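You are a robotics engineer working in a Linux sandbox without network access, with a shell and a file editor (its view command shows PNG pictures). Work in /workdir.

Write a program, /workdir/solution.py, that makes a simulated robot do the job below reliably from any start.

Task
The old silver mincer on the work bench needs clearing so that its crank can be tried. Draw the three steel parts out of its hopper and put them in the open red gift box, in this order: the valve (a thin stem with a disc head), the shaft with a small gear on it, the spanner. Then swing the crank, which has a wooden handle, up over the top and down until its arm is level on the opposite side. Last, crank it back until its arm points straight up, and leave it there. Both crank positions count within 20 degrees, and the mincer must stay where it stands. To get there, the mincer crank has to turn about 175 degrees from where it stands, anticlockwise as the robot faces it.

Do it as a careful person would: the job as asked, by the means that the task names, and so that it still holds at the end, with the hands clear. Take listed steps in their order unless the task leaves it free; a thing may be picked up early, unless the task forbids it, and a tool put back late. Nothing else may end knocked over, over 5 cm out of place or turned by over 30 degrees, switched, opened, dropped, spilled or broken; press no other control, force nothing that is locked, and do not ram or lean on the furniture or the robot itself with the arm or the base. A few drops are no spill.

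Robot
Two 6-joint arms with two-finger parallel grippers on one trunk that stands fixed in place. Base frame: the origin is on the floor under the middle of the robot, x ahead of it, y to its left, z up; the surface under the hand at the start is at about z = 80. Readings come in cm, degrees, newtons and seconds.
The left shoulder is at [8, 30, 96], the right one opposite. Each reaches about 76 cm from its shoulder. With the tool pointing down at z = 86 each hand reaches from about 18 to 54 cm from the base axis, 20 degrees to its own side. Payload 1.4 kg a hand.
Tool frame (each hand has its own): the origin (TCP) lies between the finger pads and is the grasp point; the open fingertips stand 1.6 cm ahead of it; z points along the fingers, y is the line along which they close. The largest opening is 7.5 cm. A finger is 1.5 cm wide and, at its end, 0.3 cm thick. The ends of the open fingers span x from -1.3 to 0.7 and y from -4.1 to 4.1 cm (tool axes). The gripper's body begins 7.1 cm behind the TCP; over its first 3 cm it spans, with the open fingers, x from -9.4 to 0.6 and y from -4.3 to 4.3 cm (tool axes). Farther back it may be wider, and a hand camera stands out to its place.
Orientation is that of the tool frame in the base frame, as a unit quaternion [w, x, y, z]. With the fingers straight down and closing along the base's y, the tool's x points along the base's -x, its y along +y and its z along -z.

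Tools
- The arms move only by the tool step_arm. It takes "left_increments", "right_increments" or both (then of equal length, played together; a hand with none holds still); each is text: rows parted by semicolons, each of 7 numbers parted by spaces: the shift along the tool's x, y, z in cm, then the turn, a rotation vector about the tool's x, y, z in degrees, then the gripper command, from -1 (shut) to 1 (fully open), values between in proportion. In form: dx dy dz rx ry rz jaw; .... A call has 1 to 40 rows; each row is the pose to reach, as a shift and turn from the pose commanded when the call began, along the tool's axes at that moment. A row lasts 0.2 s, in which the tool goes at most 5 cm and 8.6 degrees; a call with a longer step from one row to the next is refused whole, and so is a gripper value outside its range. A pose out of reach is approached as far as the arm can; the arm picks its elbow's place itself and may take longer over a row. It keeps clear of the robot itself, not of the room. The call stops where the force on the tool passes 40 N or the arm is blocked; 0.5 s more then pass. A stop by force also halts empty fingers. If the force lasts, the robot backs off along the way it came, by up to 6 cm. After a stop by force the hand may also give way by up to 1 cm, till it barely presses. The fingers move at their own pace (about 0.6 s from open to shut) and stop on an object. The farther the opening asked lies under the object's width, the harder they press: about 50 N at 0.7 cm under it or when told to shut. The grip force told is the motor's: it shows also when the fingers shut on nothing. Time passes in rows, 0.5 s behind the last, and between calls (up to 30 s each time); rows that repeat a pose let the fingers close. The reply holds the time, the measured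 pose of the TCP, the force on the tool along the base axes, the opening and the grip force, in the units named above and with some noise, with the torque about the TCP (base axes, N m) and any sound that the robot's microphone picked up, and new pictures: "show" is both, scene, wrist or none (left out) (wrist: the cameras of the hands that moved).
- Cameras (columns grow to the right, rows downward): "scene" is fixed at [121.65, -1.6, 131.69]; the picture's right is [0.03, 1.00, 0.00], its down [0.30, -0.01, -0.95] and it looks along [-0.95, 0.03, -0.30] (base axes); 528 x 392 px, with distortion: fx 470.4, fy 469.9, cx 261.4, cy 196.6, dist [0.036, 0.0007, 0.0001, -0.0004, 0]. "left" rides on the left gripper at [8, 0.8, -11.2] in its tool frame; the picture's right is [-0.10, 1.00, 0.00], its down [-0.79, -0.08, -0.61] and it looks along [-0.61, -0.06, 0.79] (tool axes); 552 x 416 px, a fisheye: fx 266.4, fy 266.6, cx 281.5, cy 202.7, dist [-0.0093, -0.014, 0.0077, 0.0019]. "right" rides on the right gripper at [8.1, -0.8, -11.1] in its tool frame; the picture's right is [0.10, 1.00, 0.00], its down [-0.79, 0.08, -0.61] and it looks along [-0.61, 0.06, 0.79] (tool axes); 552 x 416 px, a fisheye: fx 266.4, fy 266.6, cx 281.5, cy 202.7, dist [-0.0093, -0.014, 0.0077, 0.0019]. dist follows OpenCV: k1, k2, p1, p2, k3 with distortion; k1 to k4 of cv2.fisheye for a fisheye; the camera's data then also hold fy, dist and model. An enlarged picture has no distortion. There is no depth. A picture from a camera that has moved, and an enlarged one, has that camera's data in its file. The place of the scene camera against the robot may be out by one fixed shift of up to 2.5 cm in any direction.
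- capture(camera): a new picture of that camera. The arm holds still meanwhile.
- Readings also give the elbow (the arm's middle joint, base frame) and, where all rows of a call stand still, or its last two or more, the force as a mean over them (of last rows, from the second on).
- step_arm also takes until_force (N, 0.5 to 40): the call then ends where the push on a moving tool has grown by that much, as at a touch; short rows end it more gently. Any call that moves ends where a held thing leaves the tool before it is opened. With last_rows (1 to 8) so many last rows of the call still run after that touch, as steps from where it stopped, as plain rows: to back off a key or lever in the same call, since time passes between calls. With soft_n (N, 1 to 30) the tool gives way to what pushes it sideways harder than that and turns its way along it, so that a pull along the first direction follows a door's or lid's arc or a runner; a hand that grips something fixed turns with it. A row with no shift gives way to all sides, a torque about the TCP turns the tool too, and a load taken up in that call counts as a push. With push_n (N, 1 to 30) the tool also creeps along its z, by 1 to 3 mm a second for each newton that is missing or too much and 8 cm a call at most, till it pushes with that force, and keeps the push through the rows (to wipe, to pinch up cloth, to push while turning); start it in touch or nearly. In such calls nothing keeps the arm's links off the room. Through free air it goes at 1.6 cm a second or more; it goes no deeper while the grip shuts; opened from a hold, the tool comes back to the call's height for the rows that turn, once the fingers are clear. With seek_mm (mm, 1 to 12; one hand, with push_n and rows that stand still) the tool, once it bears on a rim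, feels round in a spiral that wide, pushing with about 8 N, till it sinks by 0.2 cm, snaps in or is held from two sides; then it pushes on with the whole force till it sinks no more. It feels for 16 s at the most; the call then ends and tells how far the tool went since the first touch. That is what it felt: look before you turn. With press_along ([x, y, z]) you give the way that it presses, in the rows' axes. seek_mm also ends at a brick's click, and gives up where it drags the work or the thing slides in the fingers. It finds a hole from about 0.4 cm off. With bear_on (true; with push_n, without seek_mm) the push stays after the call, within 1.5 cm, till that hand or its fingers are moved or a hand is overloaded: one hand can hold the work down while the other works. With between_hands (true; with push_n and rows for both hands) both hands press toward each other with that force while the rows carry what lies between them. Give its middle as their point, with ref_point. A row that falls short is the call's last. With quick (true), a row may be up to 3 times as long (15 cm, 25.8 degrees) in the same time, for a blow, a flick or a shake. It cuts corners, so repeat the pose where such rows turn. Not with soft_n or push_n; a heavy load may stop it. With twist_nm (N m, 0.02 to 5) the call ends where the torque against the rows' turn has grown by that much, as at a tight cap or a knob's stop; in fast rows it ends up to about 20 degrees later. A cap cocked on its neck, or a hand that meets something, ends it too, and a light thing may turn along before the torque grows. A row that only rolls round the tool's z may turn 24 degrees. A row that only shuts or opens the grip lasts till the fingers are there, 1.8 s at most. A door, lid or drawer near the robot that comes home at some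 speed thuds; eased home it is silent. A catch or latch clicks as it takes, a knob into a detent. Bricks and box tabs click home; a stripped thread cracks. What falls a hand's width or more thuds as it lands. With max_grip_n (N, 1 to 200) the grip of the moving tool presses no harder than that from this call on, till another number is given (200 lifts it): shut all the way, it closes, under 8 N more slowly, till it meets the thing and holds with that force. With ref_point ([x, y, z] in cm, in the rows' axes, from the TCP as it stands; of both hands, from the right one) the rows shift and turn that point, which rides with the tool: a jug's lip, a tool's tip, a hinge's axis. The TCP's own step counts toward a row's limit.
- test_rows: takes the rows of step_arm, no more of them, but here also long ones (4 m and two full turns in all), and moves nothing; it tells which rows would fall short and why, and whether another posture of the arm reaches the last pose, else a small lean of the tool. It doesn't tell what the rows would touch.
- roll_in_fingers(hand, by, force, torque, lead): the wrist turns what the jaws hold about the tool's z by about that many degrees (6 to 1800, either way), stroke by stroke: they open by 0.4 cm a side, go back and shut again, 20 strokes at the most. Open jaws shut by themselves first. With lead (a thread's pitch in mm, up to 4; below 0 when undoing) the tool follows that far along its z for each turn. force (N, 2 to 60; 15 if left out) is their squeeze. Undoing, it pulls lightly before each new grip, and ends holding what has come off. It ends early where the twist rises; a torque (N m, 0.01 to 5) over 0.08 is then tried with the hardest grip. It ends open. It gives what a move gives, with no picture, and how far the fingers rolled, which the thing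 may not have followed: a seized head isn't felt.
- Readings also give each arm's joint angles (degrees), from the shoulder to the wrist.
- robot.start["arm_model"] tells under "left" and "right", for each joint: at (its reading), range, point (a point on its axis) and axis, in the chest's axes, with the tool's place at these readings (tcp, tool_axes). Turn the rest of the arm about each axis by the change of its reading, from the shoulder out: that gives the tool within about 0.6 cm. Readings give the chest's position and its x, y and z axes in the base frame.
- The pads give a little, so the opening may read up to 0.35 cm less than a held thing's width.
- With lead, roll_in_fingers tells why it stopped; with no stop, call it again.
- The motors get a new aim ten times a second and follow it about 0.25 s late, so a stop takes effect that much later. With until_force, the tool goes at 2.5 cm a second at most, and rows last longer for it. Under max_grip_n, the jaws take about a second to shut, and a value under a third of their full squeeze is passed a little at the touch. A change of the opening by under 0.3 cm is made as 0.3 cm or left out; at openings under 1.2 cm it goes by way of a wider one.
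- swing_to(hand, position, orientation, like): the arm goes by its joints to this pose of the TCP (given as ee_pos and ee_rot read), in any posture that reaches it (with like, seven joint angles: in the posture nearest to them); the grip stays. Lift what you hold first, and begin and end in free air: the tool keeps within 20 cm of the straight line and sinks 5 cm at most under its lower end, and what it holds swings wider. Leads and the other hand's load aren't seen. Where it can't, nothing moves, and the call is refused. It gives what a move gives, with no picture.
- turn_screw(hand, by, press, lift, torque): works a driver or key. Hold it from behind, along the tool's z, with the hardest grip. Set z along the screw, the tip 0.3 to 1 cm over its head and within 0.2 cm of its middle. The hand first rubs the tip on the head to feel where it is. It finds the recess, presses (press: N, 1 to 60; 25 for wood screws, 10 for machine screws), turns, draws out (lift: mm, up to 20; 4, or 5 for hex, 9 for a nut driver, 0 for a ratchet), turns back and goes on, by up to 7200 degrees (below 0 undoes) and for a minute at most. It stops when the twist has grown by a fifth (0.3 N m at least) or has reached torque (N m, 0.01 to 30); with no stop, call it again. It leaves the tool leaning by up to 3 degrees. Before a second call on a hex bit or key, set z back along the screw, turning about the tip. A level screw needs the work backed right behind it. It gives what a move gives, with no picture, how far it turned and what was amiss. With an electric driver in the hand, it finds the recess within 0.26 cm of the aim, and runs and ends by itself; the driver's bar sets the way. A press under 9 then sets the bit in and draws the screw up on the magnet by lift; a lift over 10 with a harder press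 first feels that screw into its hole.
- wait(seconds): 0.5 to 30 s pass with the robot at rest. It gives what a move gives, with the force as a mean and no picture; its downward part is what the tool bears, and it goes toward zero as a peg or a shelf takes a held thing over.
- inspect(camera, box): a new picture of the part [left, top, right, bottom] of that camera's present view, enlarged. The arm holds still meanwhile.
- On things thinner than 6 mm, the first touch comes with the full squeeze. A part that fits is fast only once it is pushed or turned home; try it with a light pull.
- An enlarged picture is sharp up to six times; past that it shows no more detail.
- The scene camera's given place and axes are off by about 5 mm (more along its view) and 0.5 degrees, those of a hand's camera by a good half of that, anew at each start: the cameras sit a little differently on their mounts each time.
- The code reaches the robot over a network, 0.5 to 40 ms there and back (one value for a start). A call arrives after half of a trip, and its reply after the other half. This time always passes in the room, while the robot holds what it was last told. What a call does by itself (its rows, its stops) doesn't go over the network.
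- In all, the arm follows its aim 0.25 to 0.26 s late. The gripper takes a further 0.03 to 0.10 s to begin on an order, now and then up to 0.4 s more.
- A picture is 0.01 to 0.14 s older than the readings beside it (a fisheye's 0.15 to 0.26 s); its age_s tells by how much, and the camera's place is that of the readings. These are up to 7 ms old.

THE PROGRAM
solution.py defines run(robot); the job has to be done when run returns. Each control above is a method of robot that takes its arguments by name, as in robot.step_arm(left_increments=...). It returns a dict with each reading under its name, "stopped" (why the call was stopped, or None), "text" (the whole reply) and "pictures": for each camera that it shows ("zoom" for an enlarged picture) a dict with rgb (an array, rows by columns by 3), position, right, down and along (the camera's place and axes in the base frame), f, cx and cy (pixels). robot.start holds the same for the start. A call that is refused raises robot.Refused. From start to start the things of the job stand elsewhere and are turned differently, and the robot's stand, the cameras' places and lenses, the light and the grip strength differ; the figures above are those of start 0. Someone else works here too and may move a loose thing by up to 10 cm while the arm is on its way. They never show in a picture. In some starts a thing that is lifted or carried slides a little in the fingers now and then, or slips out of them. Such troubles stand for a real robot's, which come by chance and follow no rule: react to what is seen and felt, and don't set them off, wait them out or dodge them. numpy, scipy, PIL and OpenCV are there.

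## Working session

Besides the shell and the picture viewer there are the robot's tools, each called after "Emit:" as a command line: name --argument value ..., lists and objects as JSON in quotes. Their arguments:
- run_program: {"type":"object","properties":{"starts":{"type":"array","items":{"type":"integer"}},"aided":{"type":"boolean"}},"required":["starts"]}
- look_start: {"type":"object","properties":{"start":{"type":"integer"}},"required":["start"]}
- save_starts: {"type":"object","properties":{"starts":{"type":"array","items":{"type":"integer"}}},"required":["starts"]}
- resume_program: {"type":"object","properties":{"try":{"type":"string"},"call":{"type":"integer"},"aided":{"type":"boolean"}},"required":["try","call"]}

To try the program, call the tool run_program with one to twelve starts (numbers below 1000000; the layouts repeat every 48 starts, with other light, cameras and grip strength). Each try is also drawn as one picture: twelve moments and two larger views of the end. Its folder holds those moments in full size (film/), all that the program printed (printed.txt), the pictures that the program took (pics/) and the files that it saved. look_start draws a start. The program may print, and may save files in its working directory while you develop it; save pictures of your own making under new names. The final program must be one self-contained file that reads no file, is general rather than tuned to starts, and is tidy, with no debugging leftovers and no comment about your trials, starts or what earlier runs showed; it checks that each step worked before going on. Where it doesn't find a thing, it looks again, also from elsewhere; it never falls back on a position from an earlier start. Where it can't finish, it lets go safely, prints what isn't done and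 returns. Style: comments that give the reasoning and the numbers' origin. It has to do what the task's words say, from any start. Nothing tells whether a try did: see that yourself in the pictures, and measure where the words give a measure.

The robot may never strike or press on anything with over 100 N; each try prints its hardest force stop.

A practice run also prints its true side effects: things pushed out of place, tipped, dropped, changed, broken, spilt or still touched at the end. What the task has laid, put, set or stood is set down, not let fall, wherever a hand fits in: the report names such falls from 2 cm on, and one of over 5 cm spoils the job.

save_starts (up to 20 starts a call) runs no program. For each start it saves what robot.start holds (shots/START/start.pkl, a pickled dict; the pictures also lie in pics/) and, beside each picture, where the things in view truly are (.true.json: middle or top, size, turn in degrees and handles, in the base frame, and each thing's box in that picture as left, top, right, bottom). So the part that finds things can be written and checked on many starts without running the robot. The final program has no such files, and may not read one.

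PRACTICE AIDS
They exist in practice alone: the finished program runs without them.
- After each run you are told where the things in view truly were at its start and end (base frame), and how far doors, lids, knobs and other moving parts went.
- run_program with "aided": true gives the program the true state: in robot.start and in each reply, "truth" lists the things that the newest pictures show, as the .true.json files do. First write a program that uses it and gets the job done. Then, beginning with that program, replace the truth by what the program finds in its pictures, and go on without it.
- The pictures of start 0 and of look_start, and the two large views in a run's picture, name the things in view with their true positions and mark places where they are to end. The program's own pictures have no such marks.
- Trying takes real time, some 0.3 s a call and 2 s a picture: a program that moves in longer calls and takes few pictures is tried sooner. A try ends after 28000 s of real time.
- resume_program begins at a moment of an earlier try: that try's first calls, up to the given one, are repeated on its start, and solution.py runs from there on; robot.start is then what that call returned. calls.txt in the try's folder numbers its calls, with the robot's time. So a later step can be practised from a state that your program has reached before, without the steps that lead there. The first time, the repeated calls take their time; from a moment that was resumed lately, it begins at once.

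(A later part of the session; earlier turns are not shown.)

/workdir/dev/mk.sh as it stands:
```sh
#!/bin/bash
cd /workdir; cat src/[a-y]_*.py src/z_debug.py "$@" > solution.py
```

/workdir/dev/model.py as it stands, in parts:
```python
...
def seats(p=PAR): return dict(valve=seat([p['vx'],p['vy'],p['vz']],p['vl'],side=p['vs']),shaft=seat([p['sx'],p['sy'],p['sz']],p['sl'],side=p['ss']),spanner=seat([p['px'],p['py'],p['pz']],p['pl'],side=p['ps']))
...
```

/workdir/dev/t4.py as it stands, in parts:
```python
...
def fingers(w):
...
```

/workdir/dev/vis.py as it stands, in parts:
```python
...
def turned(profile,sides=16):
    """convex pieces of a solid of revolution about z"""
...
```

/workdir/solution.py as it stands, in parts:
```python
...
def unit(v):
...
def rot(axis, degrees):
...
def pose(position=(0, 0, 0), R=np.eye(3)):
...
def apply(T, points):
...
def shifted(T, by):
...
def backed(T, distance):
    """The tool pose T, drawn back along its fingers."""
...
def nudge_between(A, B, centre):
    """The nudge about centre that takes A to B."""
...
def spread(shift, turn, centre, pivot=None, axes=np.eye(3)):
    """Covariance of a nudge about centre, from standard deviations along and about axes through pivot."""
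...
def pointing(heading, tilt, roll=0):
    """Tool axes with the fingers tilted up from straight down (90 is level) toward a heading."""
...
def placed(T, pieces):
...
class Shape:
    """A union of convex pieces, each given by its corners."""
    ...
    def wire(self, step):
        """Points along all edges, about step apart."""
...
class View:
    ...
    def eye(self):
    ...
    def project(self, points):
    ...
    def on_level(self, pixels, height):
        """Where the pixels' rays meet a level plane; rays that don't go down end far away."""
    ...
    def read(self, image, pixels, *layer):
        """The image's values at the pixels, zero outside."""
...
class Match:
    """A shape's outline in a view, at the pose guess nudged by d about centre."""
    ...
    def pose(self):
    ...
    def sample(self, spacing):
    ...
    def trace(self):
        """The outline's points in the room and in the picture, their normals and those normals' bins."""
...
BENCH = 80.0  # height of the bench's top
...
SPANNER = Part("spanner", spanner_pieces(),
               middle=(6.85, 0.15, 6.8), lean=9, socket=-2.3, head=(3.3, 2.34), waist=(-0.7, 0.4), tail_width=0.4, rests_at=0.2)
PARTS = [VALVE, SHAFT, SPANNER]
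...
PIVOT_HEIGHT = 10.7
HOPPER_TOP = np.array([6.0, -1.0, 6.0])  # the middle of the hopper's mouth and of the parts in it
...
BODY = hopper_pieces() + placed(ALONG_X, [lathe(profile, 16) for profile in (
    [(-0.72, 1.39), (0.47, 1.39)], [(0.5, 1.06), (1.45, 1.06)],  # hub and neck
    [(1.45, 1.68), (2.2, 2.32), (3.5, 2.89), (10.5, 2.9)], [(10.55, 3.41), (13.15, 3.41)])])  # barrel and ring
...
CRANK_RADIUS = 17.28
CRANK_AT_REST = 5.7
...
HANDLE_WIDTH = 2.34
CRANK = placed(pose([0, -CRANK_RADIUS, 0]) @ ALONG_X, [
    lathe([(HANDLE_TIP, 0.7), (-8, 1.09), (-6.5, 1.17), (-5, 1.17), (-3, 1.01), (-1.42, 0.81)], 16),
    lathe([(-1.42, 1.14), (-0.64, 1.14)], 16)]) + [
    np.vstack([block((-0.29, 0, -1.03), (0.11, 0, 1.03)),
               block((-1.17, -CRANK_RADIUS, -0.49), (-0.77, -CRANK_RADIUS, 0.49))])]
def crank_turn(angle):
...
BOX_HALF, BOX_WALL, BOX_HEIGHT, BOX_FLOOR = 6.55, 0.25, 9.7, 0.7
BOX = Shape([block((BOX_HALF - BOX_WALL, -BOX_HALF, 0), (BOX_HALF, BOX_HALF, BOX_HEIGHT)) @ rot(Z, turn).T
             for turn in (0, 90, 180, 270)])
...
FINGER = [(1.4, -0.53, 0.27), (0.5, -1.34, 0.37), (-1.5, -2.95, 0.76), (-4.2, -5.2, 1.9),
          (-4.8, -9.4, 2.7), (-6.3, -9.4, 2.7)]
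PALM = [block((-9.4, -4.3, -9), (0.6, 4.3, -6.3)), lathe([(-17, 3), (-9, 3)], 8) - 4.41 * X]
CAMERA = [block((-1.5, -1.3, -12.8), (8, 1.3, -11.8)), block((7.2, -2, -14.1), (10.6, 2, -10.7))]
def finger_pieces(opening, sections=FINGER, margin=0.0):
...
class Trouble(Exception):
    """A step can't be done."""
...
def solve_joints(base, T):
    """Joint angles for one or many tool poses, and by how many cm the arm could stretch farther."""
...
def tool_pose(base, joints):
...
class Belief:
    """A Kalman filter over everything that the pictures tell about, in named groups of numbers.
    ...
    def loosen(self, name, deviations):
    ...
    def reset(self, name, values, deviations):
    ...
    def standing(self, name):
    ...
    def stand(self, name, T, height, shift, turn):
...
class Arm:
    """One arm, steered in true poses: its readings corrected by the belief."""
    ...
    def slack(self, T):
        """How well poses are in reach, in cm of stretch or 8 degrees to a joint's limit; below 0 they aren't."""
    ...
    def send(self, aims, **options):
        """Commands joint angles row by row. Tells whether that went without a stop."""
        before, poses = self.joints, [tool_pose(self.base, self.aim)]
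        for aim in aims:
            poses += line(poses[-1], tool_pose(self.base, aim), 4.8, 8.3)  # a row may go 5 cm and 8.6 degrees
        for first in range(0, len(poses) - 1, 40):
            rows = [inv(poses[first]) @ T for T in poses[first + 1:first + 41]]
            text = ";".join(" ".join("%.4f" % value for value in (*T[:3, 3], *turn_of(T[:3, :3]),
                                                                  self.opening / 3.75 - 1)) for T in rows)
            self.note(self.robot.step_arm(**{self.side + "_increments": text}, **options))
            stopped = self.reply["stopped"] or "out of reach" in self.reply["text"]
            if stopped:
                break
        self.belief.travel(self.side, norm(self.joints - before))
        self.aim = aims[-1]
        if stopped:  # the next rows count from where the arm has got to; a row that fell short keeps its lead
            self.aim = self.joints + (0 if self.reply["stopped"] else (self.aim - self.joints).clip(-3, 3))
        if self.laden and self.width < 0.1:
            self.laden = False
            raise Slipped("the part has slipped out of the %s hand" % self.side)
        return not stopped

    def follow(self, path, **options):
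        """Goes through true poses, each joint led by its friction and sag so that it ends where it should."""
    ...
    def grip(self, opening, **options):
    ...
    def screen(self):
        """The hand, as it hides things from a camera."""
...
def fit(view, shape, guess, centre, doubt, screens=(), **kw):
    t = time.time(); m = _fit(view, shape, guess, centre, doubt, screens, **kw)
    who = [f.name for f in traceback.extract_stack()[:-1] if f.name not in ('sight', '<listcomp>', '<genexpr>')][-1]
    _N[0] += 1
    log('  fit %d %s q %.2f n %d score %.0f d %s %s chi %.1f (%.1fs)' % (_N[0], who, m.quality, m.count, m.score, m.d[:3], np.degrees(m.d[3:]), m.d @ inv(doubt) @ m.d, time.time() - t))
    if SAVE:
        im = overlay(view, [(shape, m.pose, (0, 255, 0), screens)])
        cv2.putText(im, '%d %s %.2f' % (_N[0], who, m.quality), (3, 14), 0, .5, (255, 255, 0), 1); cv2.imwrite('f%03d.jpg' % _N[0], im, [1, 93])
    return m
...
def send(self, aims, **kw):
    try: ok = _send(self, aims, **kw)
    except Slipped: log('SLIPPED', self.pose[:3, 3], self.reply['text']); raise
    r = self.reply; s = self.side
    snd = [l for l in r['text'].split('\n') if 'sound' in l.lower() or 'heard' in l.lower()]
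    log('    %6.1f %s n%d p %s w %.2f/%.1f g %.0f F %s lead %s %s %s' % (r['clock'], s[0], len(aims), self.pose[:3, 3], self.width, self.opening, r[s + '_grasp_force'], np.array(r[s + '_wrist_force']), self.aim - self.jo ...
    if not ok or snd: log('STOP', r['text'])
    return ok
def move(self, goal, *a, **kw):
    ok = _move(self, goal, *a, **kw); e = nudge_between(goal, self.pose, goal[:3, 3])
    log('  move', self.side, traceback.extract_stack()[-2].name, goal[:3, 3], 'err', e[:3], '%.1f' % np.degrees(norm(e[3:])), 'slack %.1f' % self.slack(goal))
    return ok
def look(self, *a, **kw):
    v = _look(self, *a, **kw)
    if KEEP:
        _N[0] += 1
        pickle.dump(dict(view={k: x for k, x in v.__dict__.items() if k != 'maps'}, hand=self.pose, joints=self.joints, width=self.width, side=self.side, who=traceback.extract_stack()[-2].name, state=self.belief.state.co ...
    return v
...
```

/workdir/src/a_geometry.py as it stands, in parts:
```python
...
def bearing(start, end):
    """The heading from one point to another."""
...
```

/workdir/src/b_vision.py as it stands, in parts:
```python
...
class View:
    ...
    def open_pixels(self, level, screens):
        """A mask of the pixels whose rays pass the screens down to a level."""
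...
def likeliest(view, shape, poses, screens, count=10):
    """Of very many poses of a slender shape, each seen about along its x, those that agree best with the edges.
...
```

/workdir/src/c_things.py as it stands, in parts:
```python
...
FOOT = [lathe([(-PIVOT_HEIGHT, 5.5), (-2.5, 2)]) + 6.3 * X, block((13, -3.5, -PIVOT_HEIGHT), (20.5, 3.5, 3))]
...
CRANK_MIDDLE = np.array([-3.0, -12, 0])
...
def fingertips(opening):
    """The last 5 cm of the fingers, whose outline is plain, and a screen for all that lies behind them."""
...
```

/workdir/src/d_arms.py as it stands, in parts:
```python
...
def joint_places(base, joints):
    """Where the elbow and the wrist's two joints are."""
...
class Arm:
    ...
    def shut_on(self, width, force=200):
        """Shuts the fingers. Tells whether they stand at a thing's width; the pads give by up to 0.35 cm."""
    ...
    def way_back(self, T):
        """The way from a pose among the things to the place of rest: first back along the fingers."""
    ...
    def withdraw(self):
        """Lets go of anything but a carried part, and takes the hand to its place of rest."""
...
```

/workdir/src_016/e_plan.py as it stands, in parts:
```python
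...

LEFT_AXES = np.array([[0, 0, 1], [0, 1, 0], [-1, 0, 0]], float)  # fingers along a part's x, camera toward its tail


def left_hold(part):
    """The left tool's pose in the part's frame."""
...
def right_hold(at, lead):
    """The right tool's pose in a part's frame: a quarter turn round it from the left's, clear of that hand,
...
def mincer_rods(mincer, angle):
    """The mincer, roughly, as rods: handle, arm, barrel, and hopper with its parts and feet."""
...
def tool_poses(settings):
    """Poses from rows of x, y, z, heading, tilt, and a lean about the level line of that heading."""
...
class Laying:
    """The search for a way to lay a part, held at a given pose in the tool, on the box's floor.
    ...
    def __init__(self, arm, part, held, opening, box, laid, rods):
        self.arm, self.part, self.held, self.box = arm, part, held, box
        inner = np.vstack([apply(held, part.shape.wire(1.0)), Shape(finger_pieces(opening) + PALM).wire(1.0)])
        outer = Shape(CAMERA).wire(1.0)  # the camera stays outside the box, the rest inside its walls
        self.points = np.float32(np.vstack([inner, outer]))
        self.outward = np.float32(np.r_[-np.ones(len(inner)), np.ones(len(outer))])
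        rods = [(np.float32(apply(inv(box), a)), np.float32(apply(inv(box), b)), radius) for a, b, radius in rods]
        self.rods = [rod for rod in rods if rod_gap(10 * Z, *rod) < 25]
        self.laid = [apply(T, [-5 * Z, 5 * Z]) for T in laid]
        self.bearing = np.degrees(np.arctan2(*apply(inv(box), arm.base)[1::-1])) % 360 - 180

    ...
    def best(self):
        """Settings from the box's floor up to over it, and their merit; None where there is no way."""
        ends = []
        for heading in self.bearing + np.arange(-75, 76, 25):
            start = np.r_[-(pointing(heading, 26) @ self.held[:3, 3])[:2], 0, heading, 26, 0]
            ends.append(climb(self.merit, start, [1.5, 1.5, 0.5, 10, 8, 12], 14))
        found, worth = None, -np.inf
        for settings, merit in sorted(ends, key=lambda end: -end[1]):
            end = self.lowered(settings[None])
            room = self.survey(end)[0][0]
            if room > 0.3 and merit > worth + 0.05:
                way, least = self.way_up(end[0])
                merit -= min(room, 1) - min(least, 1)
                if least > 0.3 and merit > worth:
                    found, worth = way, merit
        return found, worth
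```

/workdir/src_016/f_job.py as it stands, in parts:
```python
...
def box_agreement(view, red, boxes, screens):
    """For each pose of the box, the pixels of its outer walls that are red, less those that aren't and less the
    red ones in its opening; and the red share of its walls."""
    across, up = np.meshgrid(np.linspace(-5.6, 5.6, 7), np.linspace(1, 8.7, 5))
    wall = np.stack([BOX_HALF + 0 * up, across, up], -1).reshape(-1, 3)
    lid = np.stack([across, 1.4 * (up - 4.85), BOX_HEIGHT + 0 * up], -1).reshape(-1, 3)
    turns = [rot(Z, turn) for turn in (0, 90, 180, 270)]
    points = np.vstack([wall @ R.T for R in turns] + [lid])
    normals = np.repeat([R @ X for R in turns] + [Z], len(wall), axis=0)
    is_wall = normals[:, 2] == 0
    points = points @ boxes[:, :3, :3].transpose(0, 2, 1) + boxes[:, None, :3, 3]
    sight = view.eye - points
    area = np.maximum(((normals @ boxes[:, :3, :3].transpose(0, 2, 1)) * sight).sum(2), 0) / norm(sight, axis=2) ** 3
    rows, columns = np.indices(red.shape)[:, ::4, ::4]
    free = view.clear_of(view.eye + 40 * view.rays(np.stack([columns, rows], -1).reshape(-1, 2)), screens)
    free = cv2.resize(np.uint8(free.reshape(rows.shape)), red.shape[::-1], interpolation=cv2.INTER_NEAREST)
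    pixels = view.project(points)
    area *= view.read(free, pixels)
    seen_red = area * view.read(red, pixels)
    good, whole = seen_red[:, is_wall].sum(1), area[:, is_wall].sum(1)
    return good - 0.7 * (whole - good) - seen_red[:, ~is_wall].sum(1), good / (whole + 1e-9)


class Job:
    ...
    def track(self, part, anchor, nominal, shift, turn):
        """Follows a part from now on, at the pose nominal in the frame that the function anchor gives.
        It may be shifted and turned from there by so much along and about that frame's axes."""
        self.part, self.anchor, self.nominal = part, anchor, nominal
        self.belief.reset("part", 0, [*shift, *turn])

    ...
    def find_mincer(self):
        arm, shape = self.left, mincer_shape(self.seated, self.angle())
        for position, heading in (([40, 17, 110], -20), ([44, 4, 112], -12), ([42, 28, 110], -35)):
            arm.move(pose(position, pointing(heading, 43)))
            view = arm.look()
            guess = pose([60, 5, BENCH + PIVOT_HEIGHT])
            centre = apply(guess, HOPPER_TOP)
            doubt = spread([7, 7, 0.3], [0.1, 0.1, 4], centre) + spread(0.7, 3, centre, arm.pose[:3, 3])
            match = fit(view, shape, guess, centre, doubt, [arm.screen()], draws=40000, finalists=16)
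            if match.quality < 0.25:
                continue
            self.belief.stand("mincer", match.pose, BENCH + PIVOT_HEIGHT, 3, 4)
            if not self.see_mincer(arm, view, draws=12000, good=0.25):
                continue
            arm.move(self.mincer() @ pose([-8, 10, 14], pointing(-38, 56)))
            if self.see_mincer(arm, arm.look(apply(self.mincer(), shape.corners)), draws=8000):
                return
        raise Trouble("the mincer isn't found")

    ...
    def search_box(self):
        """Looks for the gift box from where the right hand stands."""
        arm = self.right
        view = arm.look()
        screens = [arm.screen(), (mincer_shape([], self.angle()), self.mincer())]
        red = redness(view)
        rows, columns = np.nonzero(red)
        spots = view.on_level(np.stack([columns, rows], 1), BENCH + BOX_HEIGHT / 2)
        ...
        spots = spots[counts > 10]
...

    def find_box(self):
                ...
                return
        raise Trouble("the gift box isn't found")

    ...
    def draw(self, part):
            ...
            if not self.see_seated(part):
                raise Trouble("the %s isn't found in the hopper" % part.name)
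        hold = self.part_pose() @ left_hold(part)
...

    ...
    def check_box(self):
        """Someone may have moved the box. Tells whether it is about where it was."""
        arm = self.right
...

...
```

```bash
cd /workdir/dev; python - <<'E'
from lib import *
base=np.array([6,30,96.])
j=np.array([10,20,80,30,30,20.]); T=tool_pose(base,j); print(solve_joints(base,T)[0])
E
cd /workdir; cat > src/e_plan2.py <<'E'
def room_for(arm, poses, points, obstacles):
    """The least room that some points of the tool, and the forearm, have at these poses; below zero where
    they don't fit or the arm doesn't reach."""
    poses = np.array(poses)
    places = np.array([joint_places(arm.base, joints) for joints in solve_joints(arm.base, poses)[0]])
    links = np.vstack([np.linspace(places[:, k], places[:, k + 1], 8).reshape(-1, 3) for k in (0, 1)])
    moved = points @ poses[:, :3, :3].transpose(0, 2, 1) + poses[:, None, :3, 3]
    behind_fingers = moved[:, points[:, 2] < -5]  # only the fingers and the part may touch the bench
    return min(obstacles.distance(moved).min(), obstacles.distance(links).min() - 3.5,  # the links' half thickness
               behind_fingers[..., 2].min() - BENCH, 2 * arm.slack(poses).min())


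def roomiest(arm, poses, merits, points, obstacles):
    """Of many tool poses, the one whose merit and room on the way back add up to most; None where none has room."""
    best, worth = None, -np.inf
    reached = np.flatnonzero((arm.slack(poses) > 0.2) & np.isfinite(merits))
    for i in reached[np.argsort(-merits[reached])][:150]:
        if merits[i] + 1 > worth:  # room counts up to 1 cm
            room = room_for(arm, [poses[i], *arm.way_back(poses[i])[1::2]], points, obstacles)
            if room > 0.2 and merits[i] + min(room, 1) > worth:
                best, worth = poses[i], merits[i] + min(room, 1)
    return best


def hand_points(opening):
    return Shape(finger_pieces(opening) + PALM + CAMERA).wire(1.5)


def bench_grasp(arm, part, T, obstacles):
    """A tool pose that takes a part by its waist where it lies on the bench at T, or None.

    The fingertips come down to the bench. The hand is best tilted along the part as it has to be in the box;
    it may lean sideways only as far as the higher finger still reaches below the part's middle."""
    axis = T[:3, 2] * [1, 1, 0]
    middle = apply(T, part.waist_at * Z)
    heading = bearing(0 * axis, axis)
    settings = np.array([[*middle, heading + turn, tilt, lean] for turn, tilt, lean
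                         in product((0, 180), range(2, 45, 6), range(-32, 33, 4))])
    poses = tool_poses(settings)
    opened, shut = (np.array([finger_pieces(width, FINGER[:2])[k] @ poses[:, 2, :3].T for k in (0, 1)]).min(1)
                    for width in (part.lying_width + 2, part.lying_width))  # each finger's lowest point
    floor = BENCH + min(part.rests_at - 0.4, 0.3)  # for the flat spanner the tips have to press on the bench
    rise = np.maximum(floor - middle[2] - opened.min(0), 0)
    poses[:, :3, 3] += poses[:, :3, 2] * (rise / poses[:, 2, 2])[:, None]
    below = -(shut.max(0) + rise)
    merits = 2 * np.minimum(below, 0.4) - 0.015 * np.abs(settings[:, 4] - LEAD) - 0.01 * np.abs(settings[:, 5])
    return roomiest(arm, poses, np.where(below > 0, merits, -np.inf), hand_points(part.lying_width + 2), obstacles)


def bench_place(arm, part, held, mincer, taker, obstacles):
    """A tool pose that lays a held part on the free bench before the mincer, in the taker's reach; or None."""
    spots = apply(mincer, list(product((-14, -10), range(-12, 21, 4), [0])))
    settings = np.array([[x, y, BENCH, bearing(taker.base, (x, y)) + turn, tilt, 0] for (x, y, _), turn, tilt
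                         in product(spots, (0, -30, -60), range(2, 45, 8))])
    poses, carried = tool_poses(settings), apply(held, part.shape.wire(1.0))
    points = np.vstack([carried, hand_points(arm.width + 1.2)])
    poses[:, 2, 3] += 0.1 - (poses[:, 2, :3] @ points.T).min(1)
    poses[:, :2, 3] -= (poses[:, :3, :3] @ held[:3, 3])[:, :2]
    fall = (poses @ held)[:, 2, 3] - BENCH - part.rests_at
    settings[:, 2], settings[:, 4] = BENCH + 1.5, LEAD
    merits = 0.5 * np.minimum(taker.slack(tool_poses(settings)), 2) - 0.5 * fall
    return roomiest(arm, poses, merits, points, obstacles)
E
python - <<'E'
p='src/e_plan.py'; s=open(p).read()
s=s.replace('''LEFT_AXES = np.array([[0, 0, 1], [0, 1, 0], [-1, 0, 0]], float)  # fingers along a part's x, camera toward its tail
''','''LEFT_AXES = np.array([[0, 0, 1], [0, 1, 0], [-1, 0, 0]], float)  # fingers along a part's x, camera toward its tail
LEAD = 26  # tilted by so much, the hand's lopsided body stands squarely over its fingers and fits into the box
''')
s=s.replace("start = np.r_[-(pointing(heading, 26) @ self.held[:3, 3])[:2], 0, heading, 26, 0]","start = np.r_[-(pointing(heading, LEAD) @ self.held[:3, 3])[:2], 0, heading, LEAD, 0]")
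s=s.replace("self.bearing = np.degrees(np.arctan2(*apply(inv(box), arm.base)[1::-1])) % 360 - 180","self.bearing = bearing(apply(inv(box), arm.base), 0 * Z)")
open(p,'w').write(s.rstrip('\n')+'\n\n\n'+open('src/e_plan2.py').read()+'\n\n')
E
rm src/e_plan2.py src/f_job.py
cat > src/f_scene.py <<'E'
# ------------------------------------------------------------------- looking

# In the mincer's frame: where the hands look at it from, 6 cm or more before the handle's sweep.
LEFT_POST = pose([-16, 12, 14], pointing(-30, 52))
RIGHT_POST = pose([-16, -14, 16], pointing(30, 52))


def redness(view):
    """The pixels of the gift box's paper; the bench's orange wood has more green than that."""
    red, rest = view.rgb[..., 0].astype(float), view.rgb[..., 1:].max(2).astype(float)
    return (red - rest > 0.55 * red) & (red > 45)


def box_agreement(view, red, boxes, screens):
    """For each pose of the box, the pixels of its outer walls that are red, less those that aren't and less the
    red ones in its opening, which tells it from shut red things; and the red share of its walls."""
    across, up = np.meshgrid(np.linspace(-5.6, 5.6, 7), np.linspace(1, 8.7, 5))
    wall = np.stack([BOX_HALF + 0 * up, across, up], -1).reshape(-1, 3)
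    opening = np.stack([across, 1.4 * (up - 4.85), BOX_HEIGHT + 0 * up], -1).reshape(-1, 3)
    turns = [rot(Z, turn) for turn in (0, 90, 180, 270)]
    points = np.vstack([wall @ R.T for R in turns] + [opening])
    normals = np.repeat([R @ X for R in turns] + [Z], len(wall), axis=0)
    is_wall = normals[:, 2] == 0
    points = points @ boxes[:, :3, :3].transpose(0, 2, 1) + boxes[:, None, :3, 3]
    sight = view.eye - points
    area = np.maximum(((normals @ boxes[:, :3, :3].transpose(0, 2, 1)) * sight).sum(2), 0) / norm(sight, axis=2) ** 3
    pixels = view.project(points)
    area *= view.read(view.open_pixels(BENCH, screens), pixels)
    seen_red = area * view.read(red, pixels)
    good, whole = seen_red[:, is_wall].sum(1), area[:, is_wall].sum(1)
    return good - 0.7 * (whole - good) - seen_red[:, ~is_wall].sum(1), good / (whole + 1e-9)


def loose_poses(spots, slopes, along, away, rng):
    """A part's poses at random headings, with its point along z at the spots and its x about along away."""
    headings, slopes = rng.uniform(0, 2 * np.pi, len(spots)), np.radians(slopes) * np.ones(len(spots))
    axes = np.stack([np.cos(slopes) * np.cos(headings), np.cos(slopes) * np.sin(headings), np.sin(slopes)], 1)
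    sides = unit(np.cross(axes, away))
    T = np.tile(np.eye(4), (len(spots), 1, 1))
    T[:, :3] = np.stack([np.cross(sides, axes), sides, axes, spots - along * axes], -1)
    return T


class Scene:
    """Where the things are believed to be, and the ways to look for them."""

    def __init__(self, robot):
        self.belief, self.rng = Belief(), np.random.default_rng(0)
        self.left, self.right = (Arm(robot, side, self.belief) for side in ("left", "right"))
        self.belief.reset("crank", CRANK_AT_REST, 1)
        self.seats = {part: part.seat for part in PARTS}  # the parts in the hopper, in the mincer's frame
        self.laid = {}  # the parts in the box, in its frame
        self.part = self.anchor = self.nominal = None

    def mincer(self):
        return self.belief.standing("mincer")

    def box(self):
        return self.belief.standing("box")

    def angle(self):
        return self.belief["crank"][0]

    def crank(self):
        return self.mincer() @ crank_turn(self.angle())

    def track(self, part, anchor, nominal, shift, turn):
        """Follows a part from now on, at the pose nominal in the frame that the function anchor gives.
        It may be shifted and turned from there by so much along and about that frame's axes."""
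        self.part, self.anchor, self.nominal = part, anchor, nominal
        self.belief.reset("part", 0, [*shift, *turn])

    def track_loose(self, part, T, shift=(1, 1, 0.1), turn=(1, 1, 5)):
        self.track(part, lambda: pose(T[:3, 3]), pose(R=T[:3, :3]), shift, turn)

    def part_pose(self):
        shift, turn = np.split(self.belief["part"], 2)
        return self.anchor() @ pose(shift, rot(turn, norm(turn))) @ self.nominal

    def mincer_pieces(self, crank=True, without=None):
        """The mincer with the parts that are in it, in its own frame."""
        parts = [piece for part, seat in self.seats.items() if part is not without for piece in placed(seat, part.bare)]
        return BODY + parts + (placed(crank_turn(self.angle()), CRANK) if crank else [])

    def mincer_screen(self, **choice):
        return Shape(self.mincer_pieces(**choice) + FOOT), self.mincer()

    def obstacles(self, without=None):
        mincer = self.mincer_pieces(without=without) + FOOT
        return Shape(placed(self.mincer(), mincer) + [apply(self.box(), BOX.corners)])

    # The mincer and its crank

    def see_mincer(self, arm, view, crank=False, **options):
        """Without the crank as a rule, which may have turned."""
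        return arm.sight(view, Shape(self.mincer_pieces(crank)), self.mincer, HOPPER_TOP, **options)

    def check_mincer(self):
        """Tells whether the mincer is about where it was."""
        arm = self.left
        arm.move(self.mincer() @ LEFT_POST)
        self.belief.loosen("mincer", [0.5, 0.5, 0, 2])
        view = arm.look(apply(self.mincer(), np.vstack(self.mincer_pieces(crank=False))), 4)
        return self.see_mincer(arm, view, draws=8000)

    def find_mincer(self):
        """Searches all of the bench that both arms reach, from one place after another."""
        arm, shape = self.left, Shape(self.mincer_pieces())
        for position, heading in (([40, 17, 110], -20), ([40, 4, 112], -12), ([41, 28, 110], -35)):
            arm.move(pose(position, pointing(heading, 43)))
            view = arm.look()
            guess = pose([60, 5, BENCH + PIVOT_HEIGHT])
            centre = apply(guess, HOPPER_TOP)
            doubt = spread([7, 7, 0.3], [0.1, 0.1, 4], centre) + spread(0.7, 3, centre, arm.pose[:3, 3])
            match = fit(view, shape, guess, centre, doubt, [arm.screen()], draws=40000, finalists=16)
            if match.quality > 0.25:
                self.belief.stand("mincer", match.pose, BENCH + PIVOT_HEIGHT, 3, 4)
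                if self.see_mincer(arm, view, crank=True, draws=12000, good=0.25) and self.check_mincer():
                    return
        raise Trouble("the mincer isn't found")

    def see_crank(self, arm, view, **options):
        return arm.sight(view, Shape(CRANK), self.crank, CRANK_MIDDLE, [self.mincer_screen(crank=False)], **options)

    def find_crank(self, arm):
        """Only friction holds the crank, and a jolt lets it sink. So it is looked for near its last angle,
        and failing that at all angles that the bench leaves it."""
        view, shape, screens = arm.look(), Shape(CRANK), [arm.screen(), self.mincer_screen(crank=False)]

        def score(angle):
            T = self.mincer() @ crank_turn(angle)
            centre = apply(T, CRANK_MIDDLE)
            doubt = spread(0.4, 1, centre) + spread(0, [4, 0, 0], centre, T[:3, 3], T[:3, :3])
            return fit(view, shape, T, centre, doubt, screens, draws=600, finalists=2).score

        last = self.angle()
        for angles in (last + np.arange(-24, 25, 8), np.arange(-30, 211, 8)):
            self.belief.reset("crank", max(angles, key=score), 5)
            if self.see_crank(arm, view, good=0.35):
                return
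        self.belief.reset("crank", last, 5)
        raise Trouble("the crank isn't found")

    # The gift box

    def see_box(self, view):
        return self.right.sight(view, BOX, self.box, 6 * Z, [self.mincer_screen()], good=0.4)

    def check_box(self):
        """Someone may have moved the box. Tells whether it is about where it was."""
        arm = self.right
        self.belief.loosen("box", [1.2, 1.2, 0, 5])
        view = arm.look()
        if not self.see_box(view):
            return False
        if norm(apply(self.crank(), [-5, -CRANK_RADIUS, 0]) - apply(self.box(), BOX_HEIGHT * Z)) < 16:
            self.belief.loosen("crank", 1)  # the hand has to pass close by the handle
            self.see_crank(arm, view)
        return True

    def search_box(self):
        """Tries the box at all places near something red that is in the right arm's reach."""
        arm = self.right
        view = arm.look()
        red = redness(view)
        spots = view.on_level(np.argwhere(red)[:, ::-1], BENCH + BOX_HEIGHT / 2)
        spots = spots[norm(spots - arm.base, axis=1) < 85, :2]
        spots, counts = np.unique((spots / 3).round() * 3, axis=0, return_counts=True)
        grid = np.array([spot for spot in product(np.arange(20, 90, 1.5), np.arange(-80, 30, 1.5))
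                         if (norm(spots[counts > 10] - spot, axis=1) < 8).any()])
        if not len(grid):
            return False
        boxes = np.array([pose([x, y, BENCH], R) for R in [rot(Z, turn) for turn in range(0, 90, 10)] for x, y in grid])
        agreement, share = box_agreement(view, red, boxes, [arm.screen(), self.mincer_screen()])
        self.belief.stand("box", boxes[agreement.argmax()], BENCH, 2, 6)
        return share[agreement.argmax()] > 0.55 and self.see_box(view)

    def find_box(self):
        for position, heading in (([40, -30, 108], 0), ([42, -16, 110], -10), ([40, -42, 108], 15)):
            self.right.move(pose(position, pointing(heading, 34)))
            if self.search_box():
                return
        raise Trouble("the gift box isn't found")

    # The part that is tracked

    def see_seated(self):
        """Looks at the hopper and then at the part in it. A part that is missed there has to be searched for."""
        arm, part = self.left, self.part
        around = [apply(each.seat, np.vstack(each.bare)) for each in PARTS] + [HOPPER_TOP + [[0, 5, -3], [0, -5, -3]]]
        view = arm.look(apply(self.mincer(), np.vstack(around + [apply(self.seats[part], part.head_at * Z)])))
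        if not self.see_mincer(arm, view):
            raise Trouble("the mincer isn't where it was")
        if not arm.sight(view, Shape(part.bare), self.part_pose, part.head_at * Z,
                         [self.mincer_screen(without=part)], draws=1000, finalists=4):
            del self.seats[part]
            raise Trouble("the %s isn't where it was in the hopper" % part.name)

    def close_up(self, arm):
        return arm.look(apply(self.part_pose(), self.part.shape.corners), 2.5)

    def see_loose(self, arm):
        screens = [self.mincer_screen(), (BOX, self.box())]
        return arm.sight(self.close_up(arm), self.part.shape, self.part_pose, 0 * Z, screens)

    def see_held(self, arm, other):
        """Looks at the part between the hands. The other hand's fingertips show where that hand truly is."""
        view, (tips, roots) = self.close_up(arm), fingertips(other.width)
        arm.sight(view, tips, lambda: other.pose, 0 * Z, [(roots, other.pose), (self.part.shape, self.part_pose())])
        return arm.sight(view, self.part.shape, self.part_pose, 0 * Z, [other.screen()])

    def see_near_end(self):
        """The direction in which the right camera sees the nearer end of the part in its hand. It sees the part
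        nearly end on, which is too little to measure it by but shows well whether it has slid."""
        arm, view, T = self.right, self.close_up(self.right), self.part_pose()
        doubt = spread([0.6, 0.1, 0.3], [1.5, 8, 1.5], arm.pose[:3, 3], axes=arm.pose[:3, :3])
        match = fit(view, self.part.shape, T, arm.pose[:3, 3], doubt, [arm.screen()])
        return unit(min(apply(inv(view.pose) @ match.pose, [5 * Z, -5 * Z]), key=norm))

    # A part that has fallen

    def search_part(self, arm, part, poses, shift, turn):
        """Looks for a part at many poses, and checks the best fit in a picture of its own. The part is tracked
        there if it is found; the fit may be shifted and turned from a pose by so much."""
        def fit_at(view, T):
            doubt = spread(shift, turn, T[:3, 3])
            return fit(view, part.shape, T, T[:3, 3], doubt, screens, draws=600, finalists=3)

        screens = [arm.screen(), self.mincer_screen(), (BOX, self.box())]
        view = arm.look(poses[::20, :3, 3], 5)
        best = max((fit_at(view, T) for T in likeliest(view, part.shape, poses, screens)), key=lambda m: m.score)
        best = fit_at(arm.look(apply(best.pose, part.shape.corners), 2.5), best.pose)
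        if best.quality < 0.4 or best.count < 80:
            return False
        self.track_loose(part, best.pose, shift, turn)
        return True

    def search_level(self, arm, part, frame, half):
        """Looks for a part that lies within a square, half cm to each side of a frame's origin."""
        spots = apply(frame, np.c_[self.rng.uniform(-half, half, (400 * half ** 2, 2)), np.zeros(400 * half ** 2)])
        poses = loose_poses(spots + part.rests_at * Z, part.slope, 0, -Z, self.rng)
        return self.search_part(arm, part, poses, (0.8, 0.8, 0.1), (1.5, 1.5, 5))

    def search_floor(self, part):
        """Looks for a part in the box, from where the right hand stands over it."""
        found = self.search_level(self.right, part, shifted(self.box(), (BOX_FLOOR + 0.3) * Z), 5)
        if found:
            self.laid[part] = inv(self.box()) @ self.part_pose()
        return found

    def search_box_for(self, part):
        arm, middle = self.right, apply(self.box(), 18 * Z)  # the hand passes 3 cm over the crank there
        for tilt in range(15, 50, 5):
            over = pose(middle, pointing(bearing(arm.base, middle), tilt))
            if arm.slack(over) > 0.3:
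                arm.follow(arm.way_back(over)[::-1] + [over])
                found = self.search_floor(part)
                arm.withdraw()
                return found
        return False

    def search_bench(self, arm, spot, part):
        """Looks at the bench about a spot, as steeply as the arm can from above the parts in the hopper.
        Each tilt has the distance that puts the spot 20 degrees off the camera's axis, clear of the fingers."""
        heading = bearing(arm.base, spot)
        for tilt, distance in ((10, 10), (20, 16), (30, 24), (38, 33)):
            above = pose(spot + 28 * Z - distance * rot(Z, heading) @ X, pointing(heading, tilt))
            if arm.slack(above) > 0.3:
                arm.move(above)
                found = self.search_level(arm, part, pose(spot), 12)
                arm.move(arm.rest)
                return found
        return False

    def search_hopper(self, part):
        """Looks for a part that stands in the hopper at any lean, its tail among the sockets. One view can't
        tell that lean, so both hands look. The part gets a new seat, turned so that the left hand can take it."""
        left, right = self.left, self.right
        left.move(self.mincer() @ LEFT_POST)
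        tails = apply(self.mincer(), self.rng.normal(HOPPER_TOP - [0, -0.5, 3.5], [1.8, 2.2, 1.2], (60000, 3)))
        away = unit(tails[0] - left.pose[:3, 3])
        poses = loose_poses(tails, self.rng.uniform(10, 90, len(tails)), -5.3, away, self.rng)
        found = self.search_part(left, part, poses, (1, 1, 1), (8, 8, 8)) and self.see_loose(left)
        if found:
            right.move(self.mincer() @ RIGHT_POST)
            found = self.see_loose(right)
            right.move(right.rest)
        left.move(left.rest)
        if not found:
            return False
        spins = np.arange(0, 360, 180 if part is SPANNER else 15)  # the spanner is taken across its jaw
        holds = np.array([self.part_pose() @ pose(R=rot(Z, spin)) @ left_hold(part) for spin in spins])
        squareness = holds[:, :3, 2] @ (self.mincer() @ part.seat)[:3, 0]
        hold = roomiest(left, holds, squareness, hand_points(7.5), self.obstacles())
        if hold is None:
            raise Trouble("the %s can't be reached in the hopper" % part.name)
        self.seats[part] = inv(self.mincer()) @ hold @ inv(left_hold(part))
        return True

    def find_part(self, part):
        """Searches the hopper, the box and the bench for a part, beginning near where it was last known to be."""
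        last = self.part_pose()[:3, 3]
        over_box = np.abs(apply(inv(self.box()), last)[:2]).max() < BOX_HALF - 1
        places = [(norm(apply(self.mincer(), HOPPER_TOP)[:2] - last[:2]), self.search_hopper),
                  (0 if over_box else 30, self.search_box_for)]
        for x, y in product(self.mincer()[0, 3] + np.array([-12, 6]), range(-48, 43, 18)):
            spot = np.array([x, y, BENCH])
            for rank, arm in enumerate(sorted((self.left, self.right), key=lambda arm: norm(spot - arm.base))):
                places.append((norm(spot[:2] - last[:2]) + 10 * rank, partial(self.search_bench, arm, spot)))
        if any(search(part) for _, search in sorted(places, key=lambda place: place[0])):
            return
        if not over_box:
            raise Trouble("the %s isn't found" % part.name)
        # It fell over the opening and lies nowhere else, so the near wall or the other parts hide it.
        self.laid[part] = inv(self.box()) @ self.part_pose()


E
cat > src/g_job.py <<'E'
# ----------------------------------------------------------------------- job

TRIES = 6  # for each step
LIGHT = 12  # N: a grip that holds a part of 0.5 N or the crank, yet lets them turn between the pads


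def pinch(angle):
    """The right hand on the handle, in the mincer's frame. It comes from above and behind, steeply enough for
    its camera to clear the box's rim, and tilts toward level as the handle rises, which keeps it in reach."""
    R = rot(X, 22 - max(angle, CRANK_AT_REST)) @ pointing(0, np.interp(angle, [-15, 6, 50], [30, 48, 66]))
    return pose(apply(crank_turn(angle), [-5.5, -CRANK_RADIUS, 0]), R)


def cage(angle):
    """The left hand's fingers to both sides of the handle, along it. Past the top the hand tilts down a little,
    or the wrist would be at its limit."""
    T = crank_turn(angle) @ pose([-6.2, -CRANK_RADIUS + 1, 0], rot(X, 90) @ pointing(0, 90))
    return pose(T[:3, 3], rot(Y, np.interp(angle, [90, 180], [0, 17])) @ T[:3, :3])


class Job(Scene):
    """The left hand draws each part by its head, as only it can reach them all along their sockets. It gives the
    part to the right hand, which takes it by the waist and so can lay it flat in the box. Then the right hand
    lifts the crank into the left one's reach, and that one turns it."""

    def __init__(self, robot):
        super().__init__(robot)
        self.refusal = robot.Refused
        self.unsure = True  # whether everything has to be looked for anew
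        self.drawn = False  # whether the left hand has its part by the head, as the right one needs it
        self.near_end = None  # see_near_end as it was when the part in the right hand was measured
        self.caged = False  # whether the handle is between the left fingers

    def persist(self, step):
        """Does a step; after any trouble, frees the hands, looks around and tries again. Tells whether it's done."""
        for _ in range(TRIES):
            try:
                if self.unsure:
                    self.survey()
                step()
                return True
            except (Trouble, self.refusal) as trouble:
                print("Trouble:", trouble)
                self.unsure = True
        return False

    def survey(self):
        """Takes the hands to their places of rest, and finds the mincer, its crank and the box."""
        arms = sorted((self.left, self.right), key=lambda arm: arm.laden)
        if self.part and not arms[1].laden:
            self.track_loose(self.part, self.part_pose())  # a part that was lost doesn't go along with the hand
        self.caged, self.near_end = False, None
        for arm in arms:
            arm.withdraw()
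        if not (self.belief["mincer"].any() and self.check_mincer()):
            self.find_mincer()
        self.find_crank(self.left)
        self.left.move(self.left.rest)
        if len(self.laid) < len(PARTS):
            self.find_box()
            self.see_mincer(self.right, self.right.look(), crank=True)  # ties the right arm to the left one's findings
        self.unsure = False

    def give_up(self):
        """Lays down what a hand still carries, and takes both hands away."""
        for arm in sorted((self.left, self.right), key=lambda arm: arm.laden):
            try:
                arm.withdraw()
                if arm.laden:
                    self.set_down(arm)
            except (Trouble, self.refusal) as trouble:
                print("Trouble:", trouble)

    # The parts

    def clear(self, part):
        """Takes a part from wherever it is into the box."""
        for _ in range(10):
            if part in self.laid:
                return
            if self.right.laden:
                self.lay(part)
            elif self.left.laden and self.drawn:
                self.hand_over(part)
            elif self.left.laden:
                self.set_down(self.left)
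            elif part in self.seats:
                self.draw(part)
            else:
                self.find_part(part)
                if part not in self.laid and part not in self.seats:
                    self.pick_up(part)
        raise Trouble("the %s can't be brought into the box" % part.name)

    def carry(self, arm, hold):
        """From now on the part goes with the hand. The pads fix it across; along and between them it may be off."""
        arm.laden = True
        self.track(self.part, lambda: arm.pose, inv(hold), [0.4, 0.05, 0.3], [1, 6, 2])

    def draw(self, part):
        """Pulls a part out of the hopper along its axis."""
        arm, hold, seat = self.left, left_hold(part), self.seats[part]
        loose = 1 if seat is part.seat else 4  # a socket leaves its part only a little play, about its mouth
        self.track(part, lambda: self.mincer() @ seat @ pose(-4 * Z), pose(4 * Z),
                   loose * np.array([0.05, 0.1, 0.15]), loose * np.array([2, 1, 1]))
        for back in (8, 2.5):
            arm.move(backed(self.part_pose() @ hold, back), within=0.3)
            self.see_seated()
        arm.move(self.part_pose() @ hold, step=0.7, within=0.15)
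        # The soft wrist nods under the pull. In a firm grip the part would nod with it and wedge in its socket.
        if not arm.shut_on(part.head_width, LIGHT):
            raise Trouble("the left hand has missed the " + part.name)
        # The sockets are under 3 cm deep. The arm gives about 1 cm a newton, so a pull of 4.5 cm at a part that
        # sticks is too weak to move the mincer.
        start = arm.pose
        arm.move(start @ pose(-4.5 * X), step=0.3)
        if apply(inv(start), arm.pose[:3, 3])[0] > -3:
            arm.move(start, step=0.7)
            raise Trouble("the %s sticks in the hopper" % part.name)
        del self.seats[part]
        self.drawn = True
        arm.shut_on(part.head_width)
        self.carry(arm, hold)
        clear = start @ pose(-11 * X)  # by its own length, so that its tail passes over the other parts' heads
        arm.move(clear, step=0.7, within=1.5)
        self.belief.loosen("mincer", [0.2, 0.2, 0, 1])
        arm.move(backed(clear, 8))

    def laying(self, part, held, width):
        rods = mincer_rods(self.mincer(), self.angle())
        return Laying(self.right, part, held, width + 1, self.box(), self.laid.values(), rods).best()

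    def choose_hold(self, part):
        """The right hand's hold on the part, and the width there. By the waist, the part is laid flat. Where the
        handle stands over the box and leaves too little room for that, it goes in head first, held by its tail."""
        best, worth = None, -np.inf
        for hold, width in ((right_hold(part.waist_at, LEAD), part.waist_width), (right_hold(-4.2, 55), part.tail_width)):
            merit = self.laying(part, inv(hold), width)[1]
            if merit > worth:
                best, worth = (hold, width), merit
            if worth > 0.6:
                break
        if best is None:
            raise Trouble("there is no way into the box for the " + part.name)
        return best

    def meeting(self):
        """The right tool's pose where the hands meet: over the bench, above the crank and before the hopper."""
        return pose(apply(self.mincer(), [-8, -4, 17]), pointing(45, 90))

    def hand_over(self, part):
        left, right = self.left, self.right
        hold, width = self.choose_hold(part)
        left.move(self.meeting() @ inv(hold) @ left_hold(part), within=0.6)
        self.measure_part(lambda: self.see_loose(left))
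        right.grip(4.5)
        right.move(backed(self.part_pose() @ hold, 9))
        right.move(backed(self.part_pose() @ hold, 5), within=0.4)
        self.see_held(right, left)
        right.move(backed(self.part_pose() @ hold, 2.5), within=0.3)
        if not any([self.see_held(left, right), self.see_held(right, left)]):
            raise Trouble("the %s isn't seen between the hands" % part.name)
        right.move(self.part_pose() @ hold, step=0.7, within=0.15)
        if not right.shut_on(width):
            self.belief.loosen("part", [0.5, 0, 0.5, 0, 6, 0])
            raise Trouble("the right hand has missed the " + part.name)
        left.grip(part.head_width + 2.5)
        self.carry(right, hold)
        left.move(backed(left.pose, 6), step=1.5)
        left.grip(7.5)
        self.measure_in_right()

    def measure_part(self, see):
        """Finds a held part with the function see; where that fails, allows for a slide and looks again."""
        if not see():
            self.belief.loosen("part", [1, 0.1, 1, 3, 15, 3])
            if not see():
                raise Trouble("the %s isn't seen in the hand" % self.part.name)

    def measure_in_right(self):
        """Measures how the right hand holds its part, with the left camera, which sees it from the side."""
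        self.measure_part(lambda: self.see_held(self.left, self.right))
        self.near_end = self.see_near_end()
        self.left.move(shifted(self.left.pose, [-2, 10, 2]))

    def show_part(self):
        """Brings the part in the right hand before the left camera, to measure it anew."""
        self.right.move(self.meeting())
        self.left.move(backed(pose(self.part_pose()[:3, 3] + 4 * Z, pointing(-45, 90)), 8))
        self.belief.loosen("part", [0.5, 0, 0.5, 0, 8, 0])
        self.measure_in_right()

    def height(self):
        return self.right.pose[2, 3] - self.box()[2, 3]

    def on_way(self, way, height):
        """The tool's pose on a way into the box, at a height over the bench."""
        return self.box() @ tool_poses(np.array([[np.interp(height, way[:, 2], column) for column in way.T]]))[0]

    def before_way(self, way, up, back):
        top = self.on_way(way, way[-1, 2])
        return shifted(top, up * Z - back * unit((top[:3, 3] - self.right.base) * [1, 1, 0]))

    def come_over_box(self, part):
        """Plans the way into the box and goes to just before it, until a look from there finds the box where
        the plan had it. Gives that way, or None where there is none."""
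        arm = self.right
        for _ in range(5):
            box, (way, _) = self.box(), self.laying(part, inv(arm.pose) @ self.part_pose(), arm.width + 0.2)
            if way is None:
                return None
            if norm(self.before_way(way, 2, 4)[:3, 3] - arm.pose[:3, 3]) > 4:
                arm.move(self.before_way(way, 7, 7))
            arm.move(self.before_way(way, 2, 4), within=0.6)
            if not self.check_box():
                self.find_box()
            elif norm(self.box()[:3, 3] - box[:3, 3]) < 0.8:
                return way
        raise Trouble("the gift box doesn't stay in one place")

    def descend(self, way, to):
        """Goes down the way to a height, or until something holds the hand up. It goes 1.5 cm at a time, so that
        it can't press on the light box with more than a few newtons, and comes back to the way before each."""
        arm, goal = self.right, self.height()
        while goal > to:
            for _ in range(3):
                here = self.on_way(way, self.height())
                if norm(here[:2, 3] - arm.pose[:2, 3]) > 0.3:
                    arm.move(here)
            goal = max(min(goal, self.height()) - 1.5, to)
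            for _ in range(3):
                arm.move(self.on_way(way, goal), step=0.8)
                if self.height() < goal + 0.5:
                    break
            else:
                return

    def lay(self, part):
        """Lays the part in the right hand on the box's floor."""
        arm = self.right
        if self.near_end is None:
            self.show_part()
        way = self.come_over_box(part)
        if way is None:  # not with this hold, so the part has to be taken anew
            self.set_down(arm)
            return
        width, box, top = arm.width, self.box(), way[-1, 2]
        try:
            arm.move(self.on_way(way, top), step=2)
            self.descend(way, top - 4.5)  # to about 1 cm over the rim
            if not self.check_box() or norm(self.box()[:3, 3] - box[:3, 3]) > 1.5:
                raise Trouble("the gift box has moved")
            if norm(self.see_near_end() - self.near_end) > 0.055:  # 0.5 cm at the end's distance of 9 cm
                raise Trouble("the %s has slid in the fingers" % part.name)
            self.descend(way, way[0, 2])
            # It may come to rest on the valve's disc, the highest thing in the box; anything higher is the rim.
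            if apply(inv(self.box()) @ self.part_pose(), part.shape.corners)[:, 2].min() > BOX_FLOOR + 4:
                raise Trouble("the %s is held up over the box's floor" % part.name)
            self.laid[part] = inv(self.box()) @ self.part_pose()
            arm.grip(width + 1.2)
        finally:
            arm.follow([self.on_way(way, height) for height in [*np.arange(self.height() + 1, top, 1.2), top]])
        # The near wall or another part may hide it in the box; then the fingers tell whether it has stayed there.
        if not self.search_floor(part) and arm.shut_on(width):
            del self.laid[part]
            arm.laden = True
            raise Trouble("the %s has come up with the fingers" % part.name)
        arm.move(self.before_way(way, 2, 4))
        arm.grip(7.5)
        arm.move(self.before_way(way, 8, 9))

    def pick_up(self, part):
        """Takes a part from the bench: with the right hand if that can, else with the left one."""
        for arm in (self.right, self.left):
            grasp = bench_grasp(arm, part, self.part_pose(), self.obstacles())
            if grasp is not None:
                break
        else:
            raise Trouble("the %s lies where no hand can take it" % part.name)
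        hold = inv(self.part_pose()) @ grasp
        arm.grip(part.lying_width + 2)
        arm.follow(arm.way_back(grasp)[:5:-1])
        for back in (7, 3):
            arm.move(backed(self.part_pose() @ hold, back), step=1.5, within=0.3)
            if not self.see_loose(arm):
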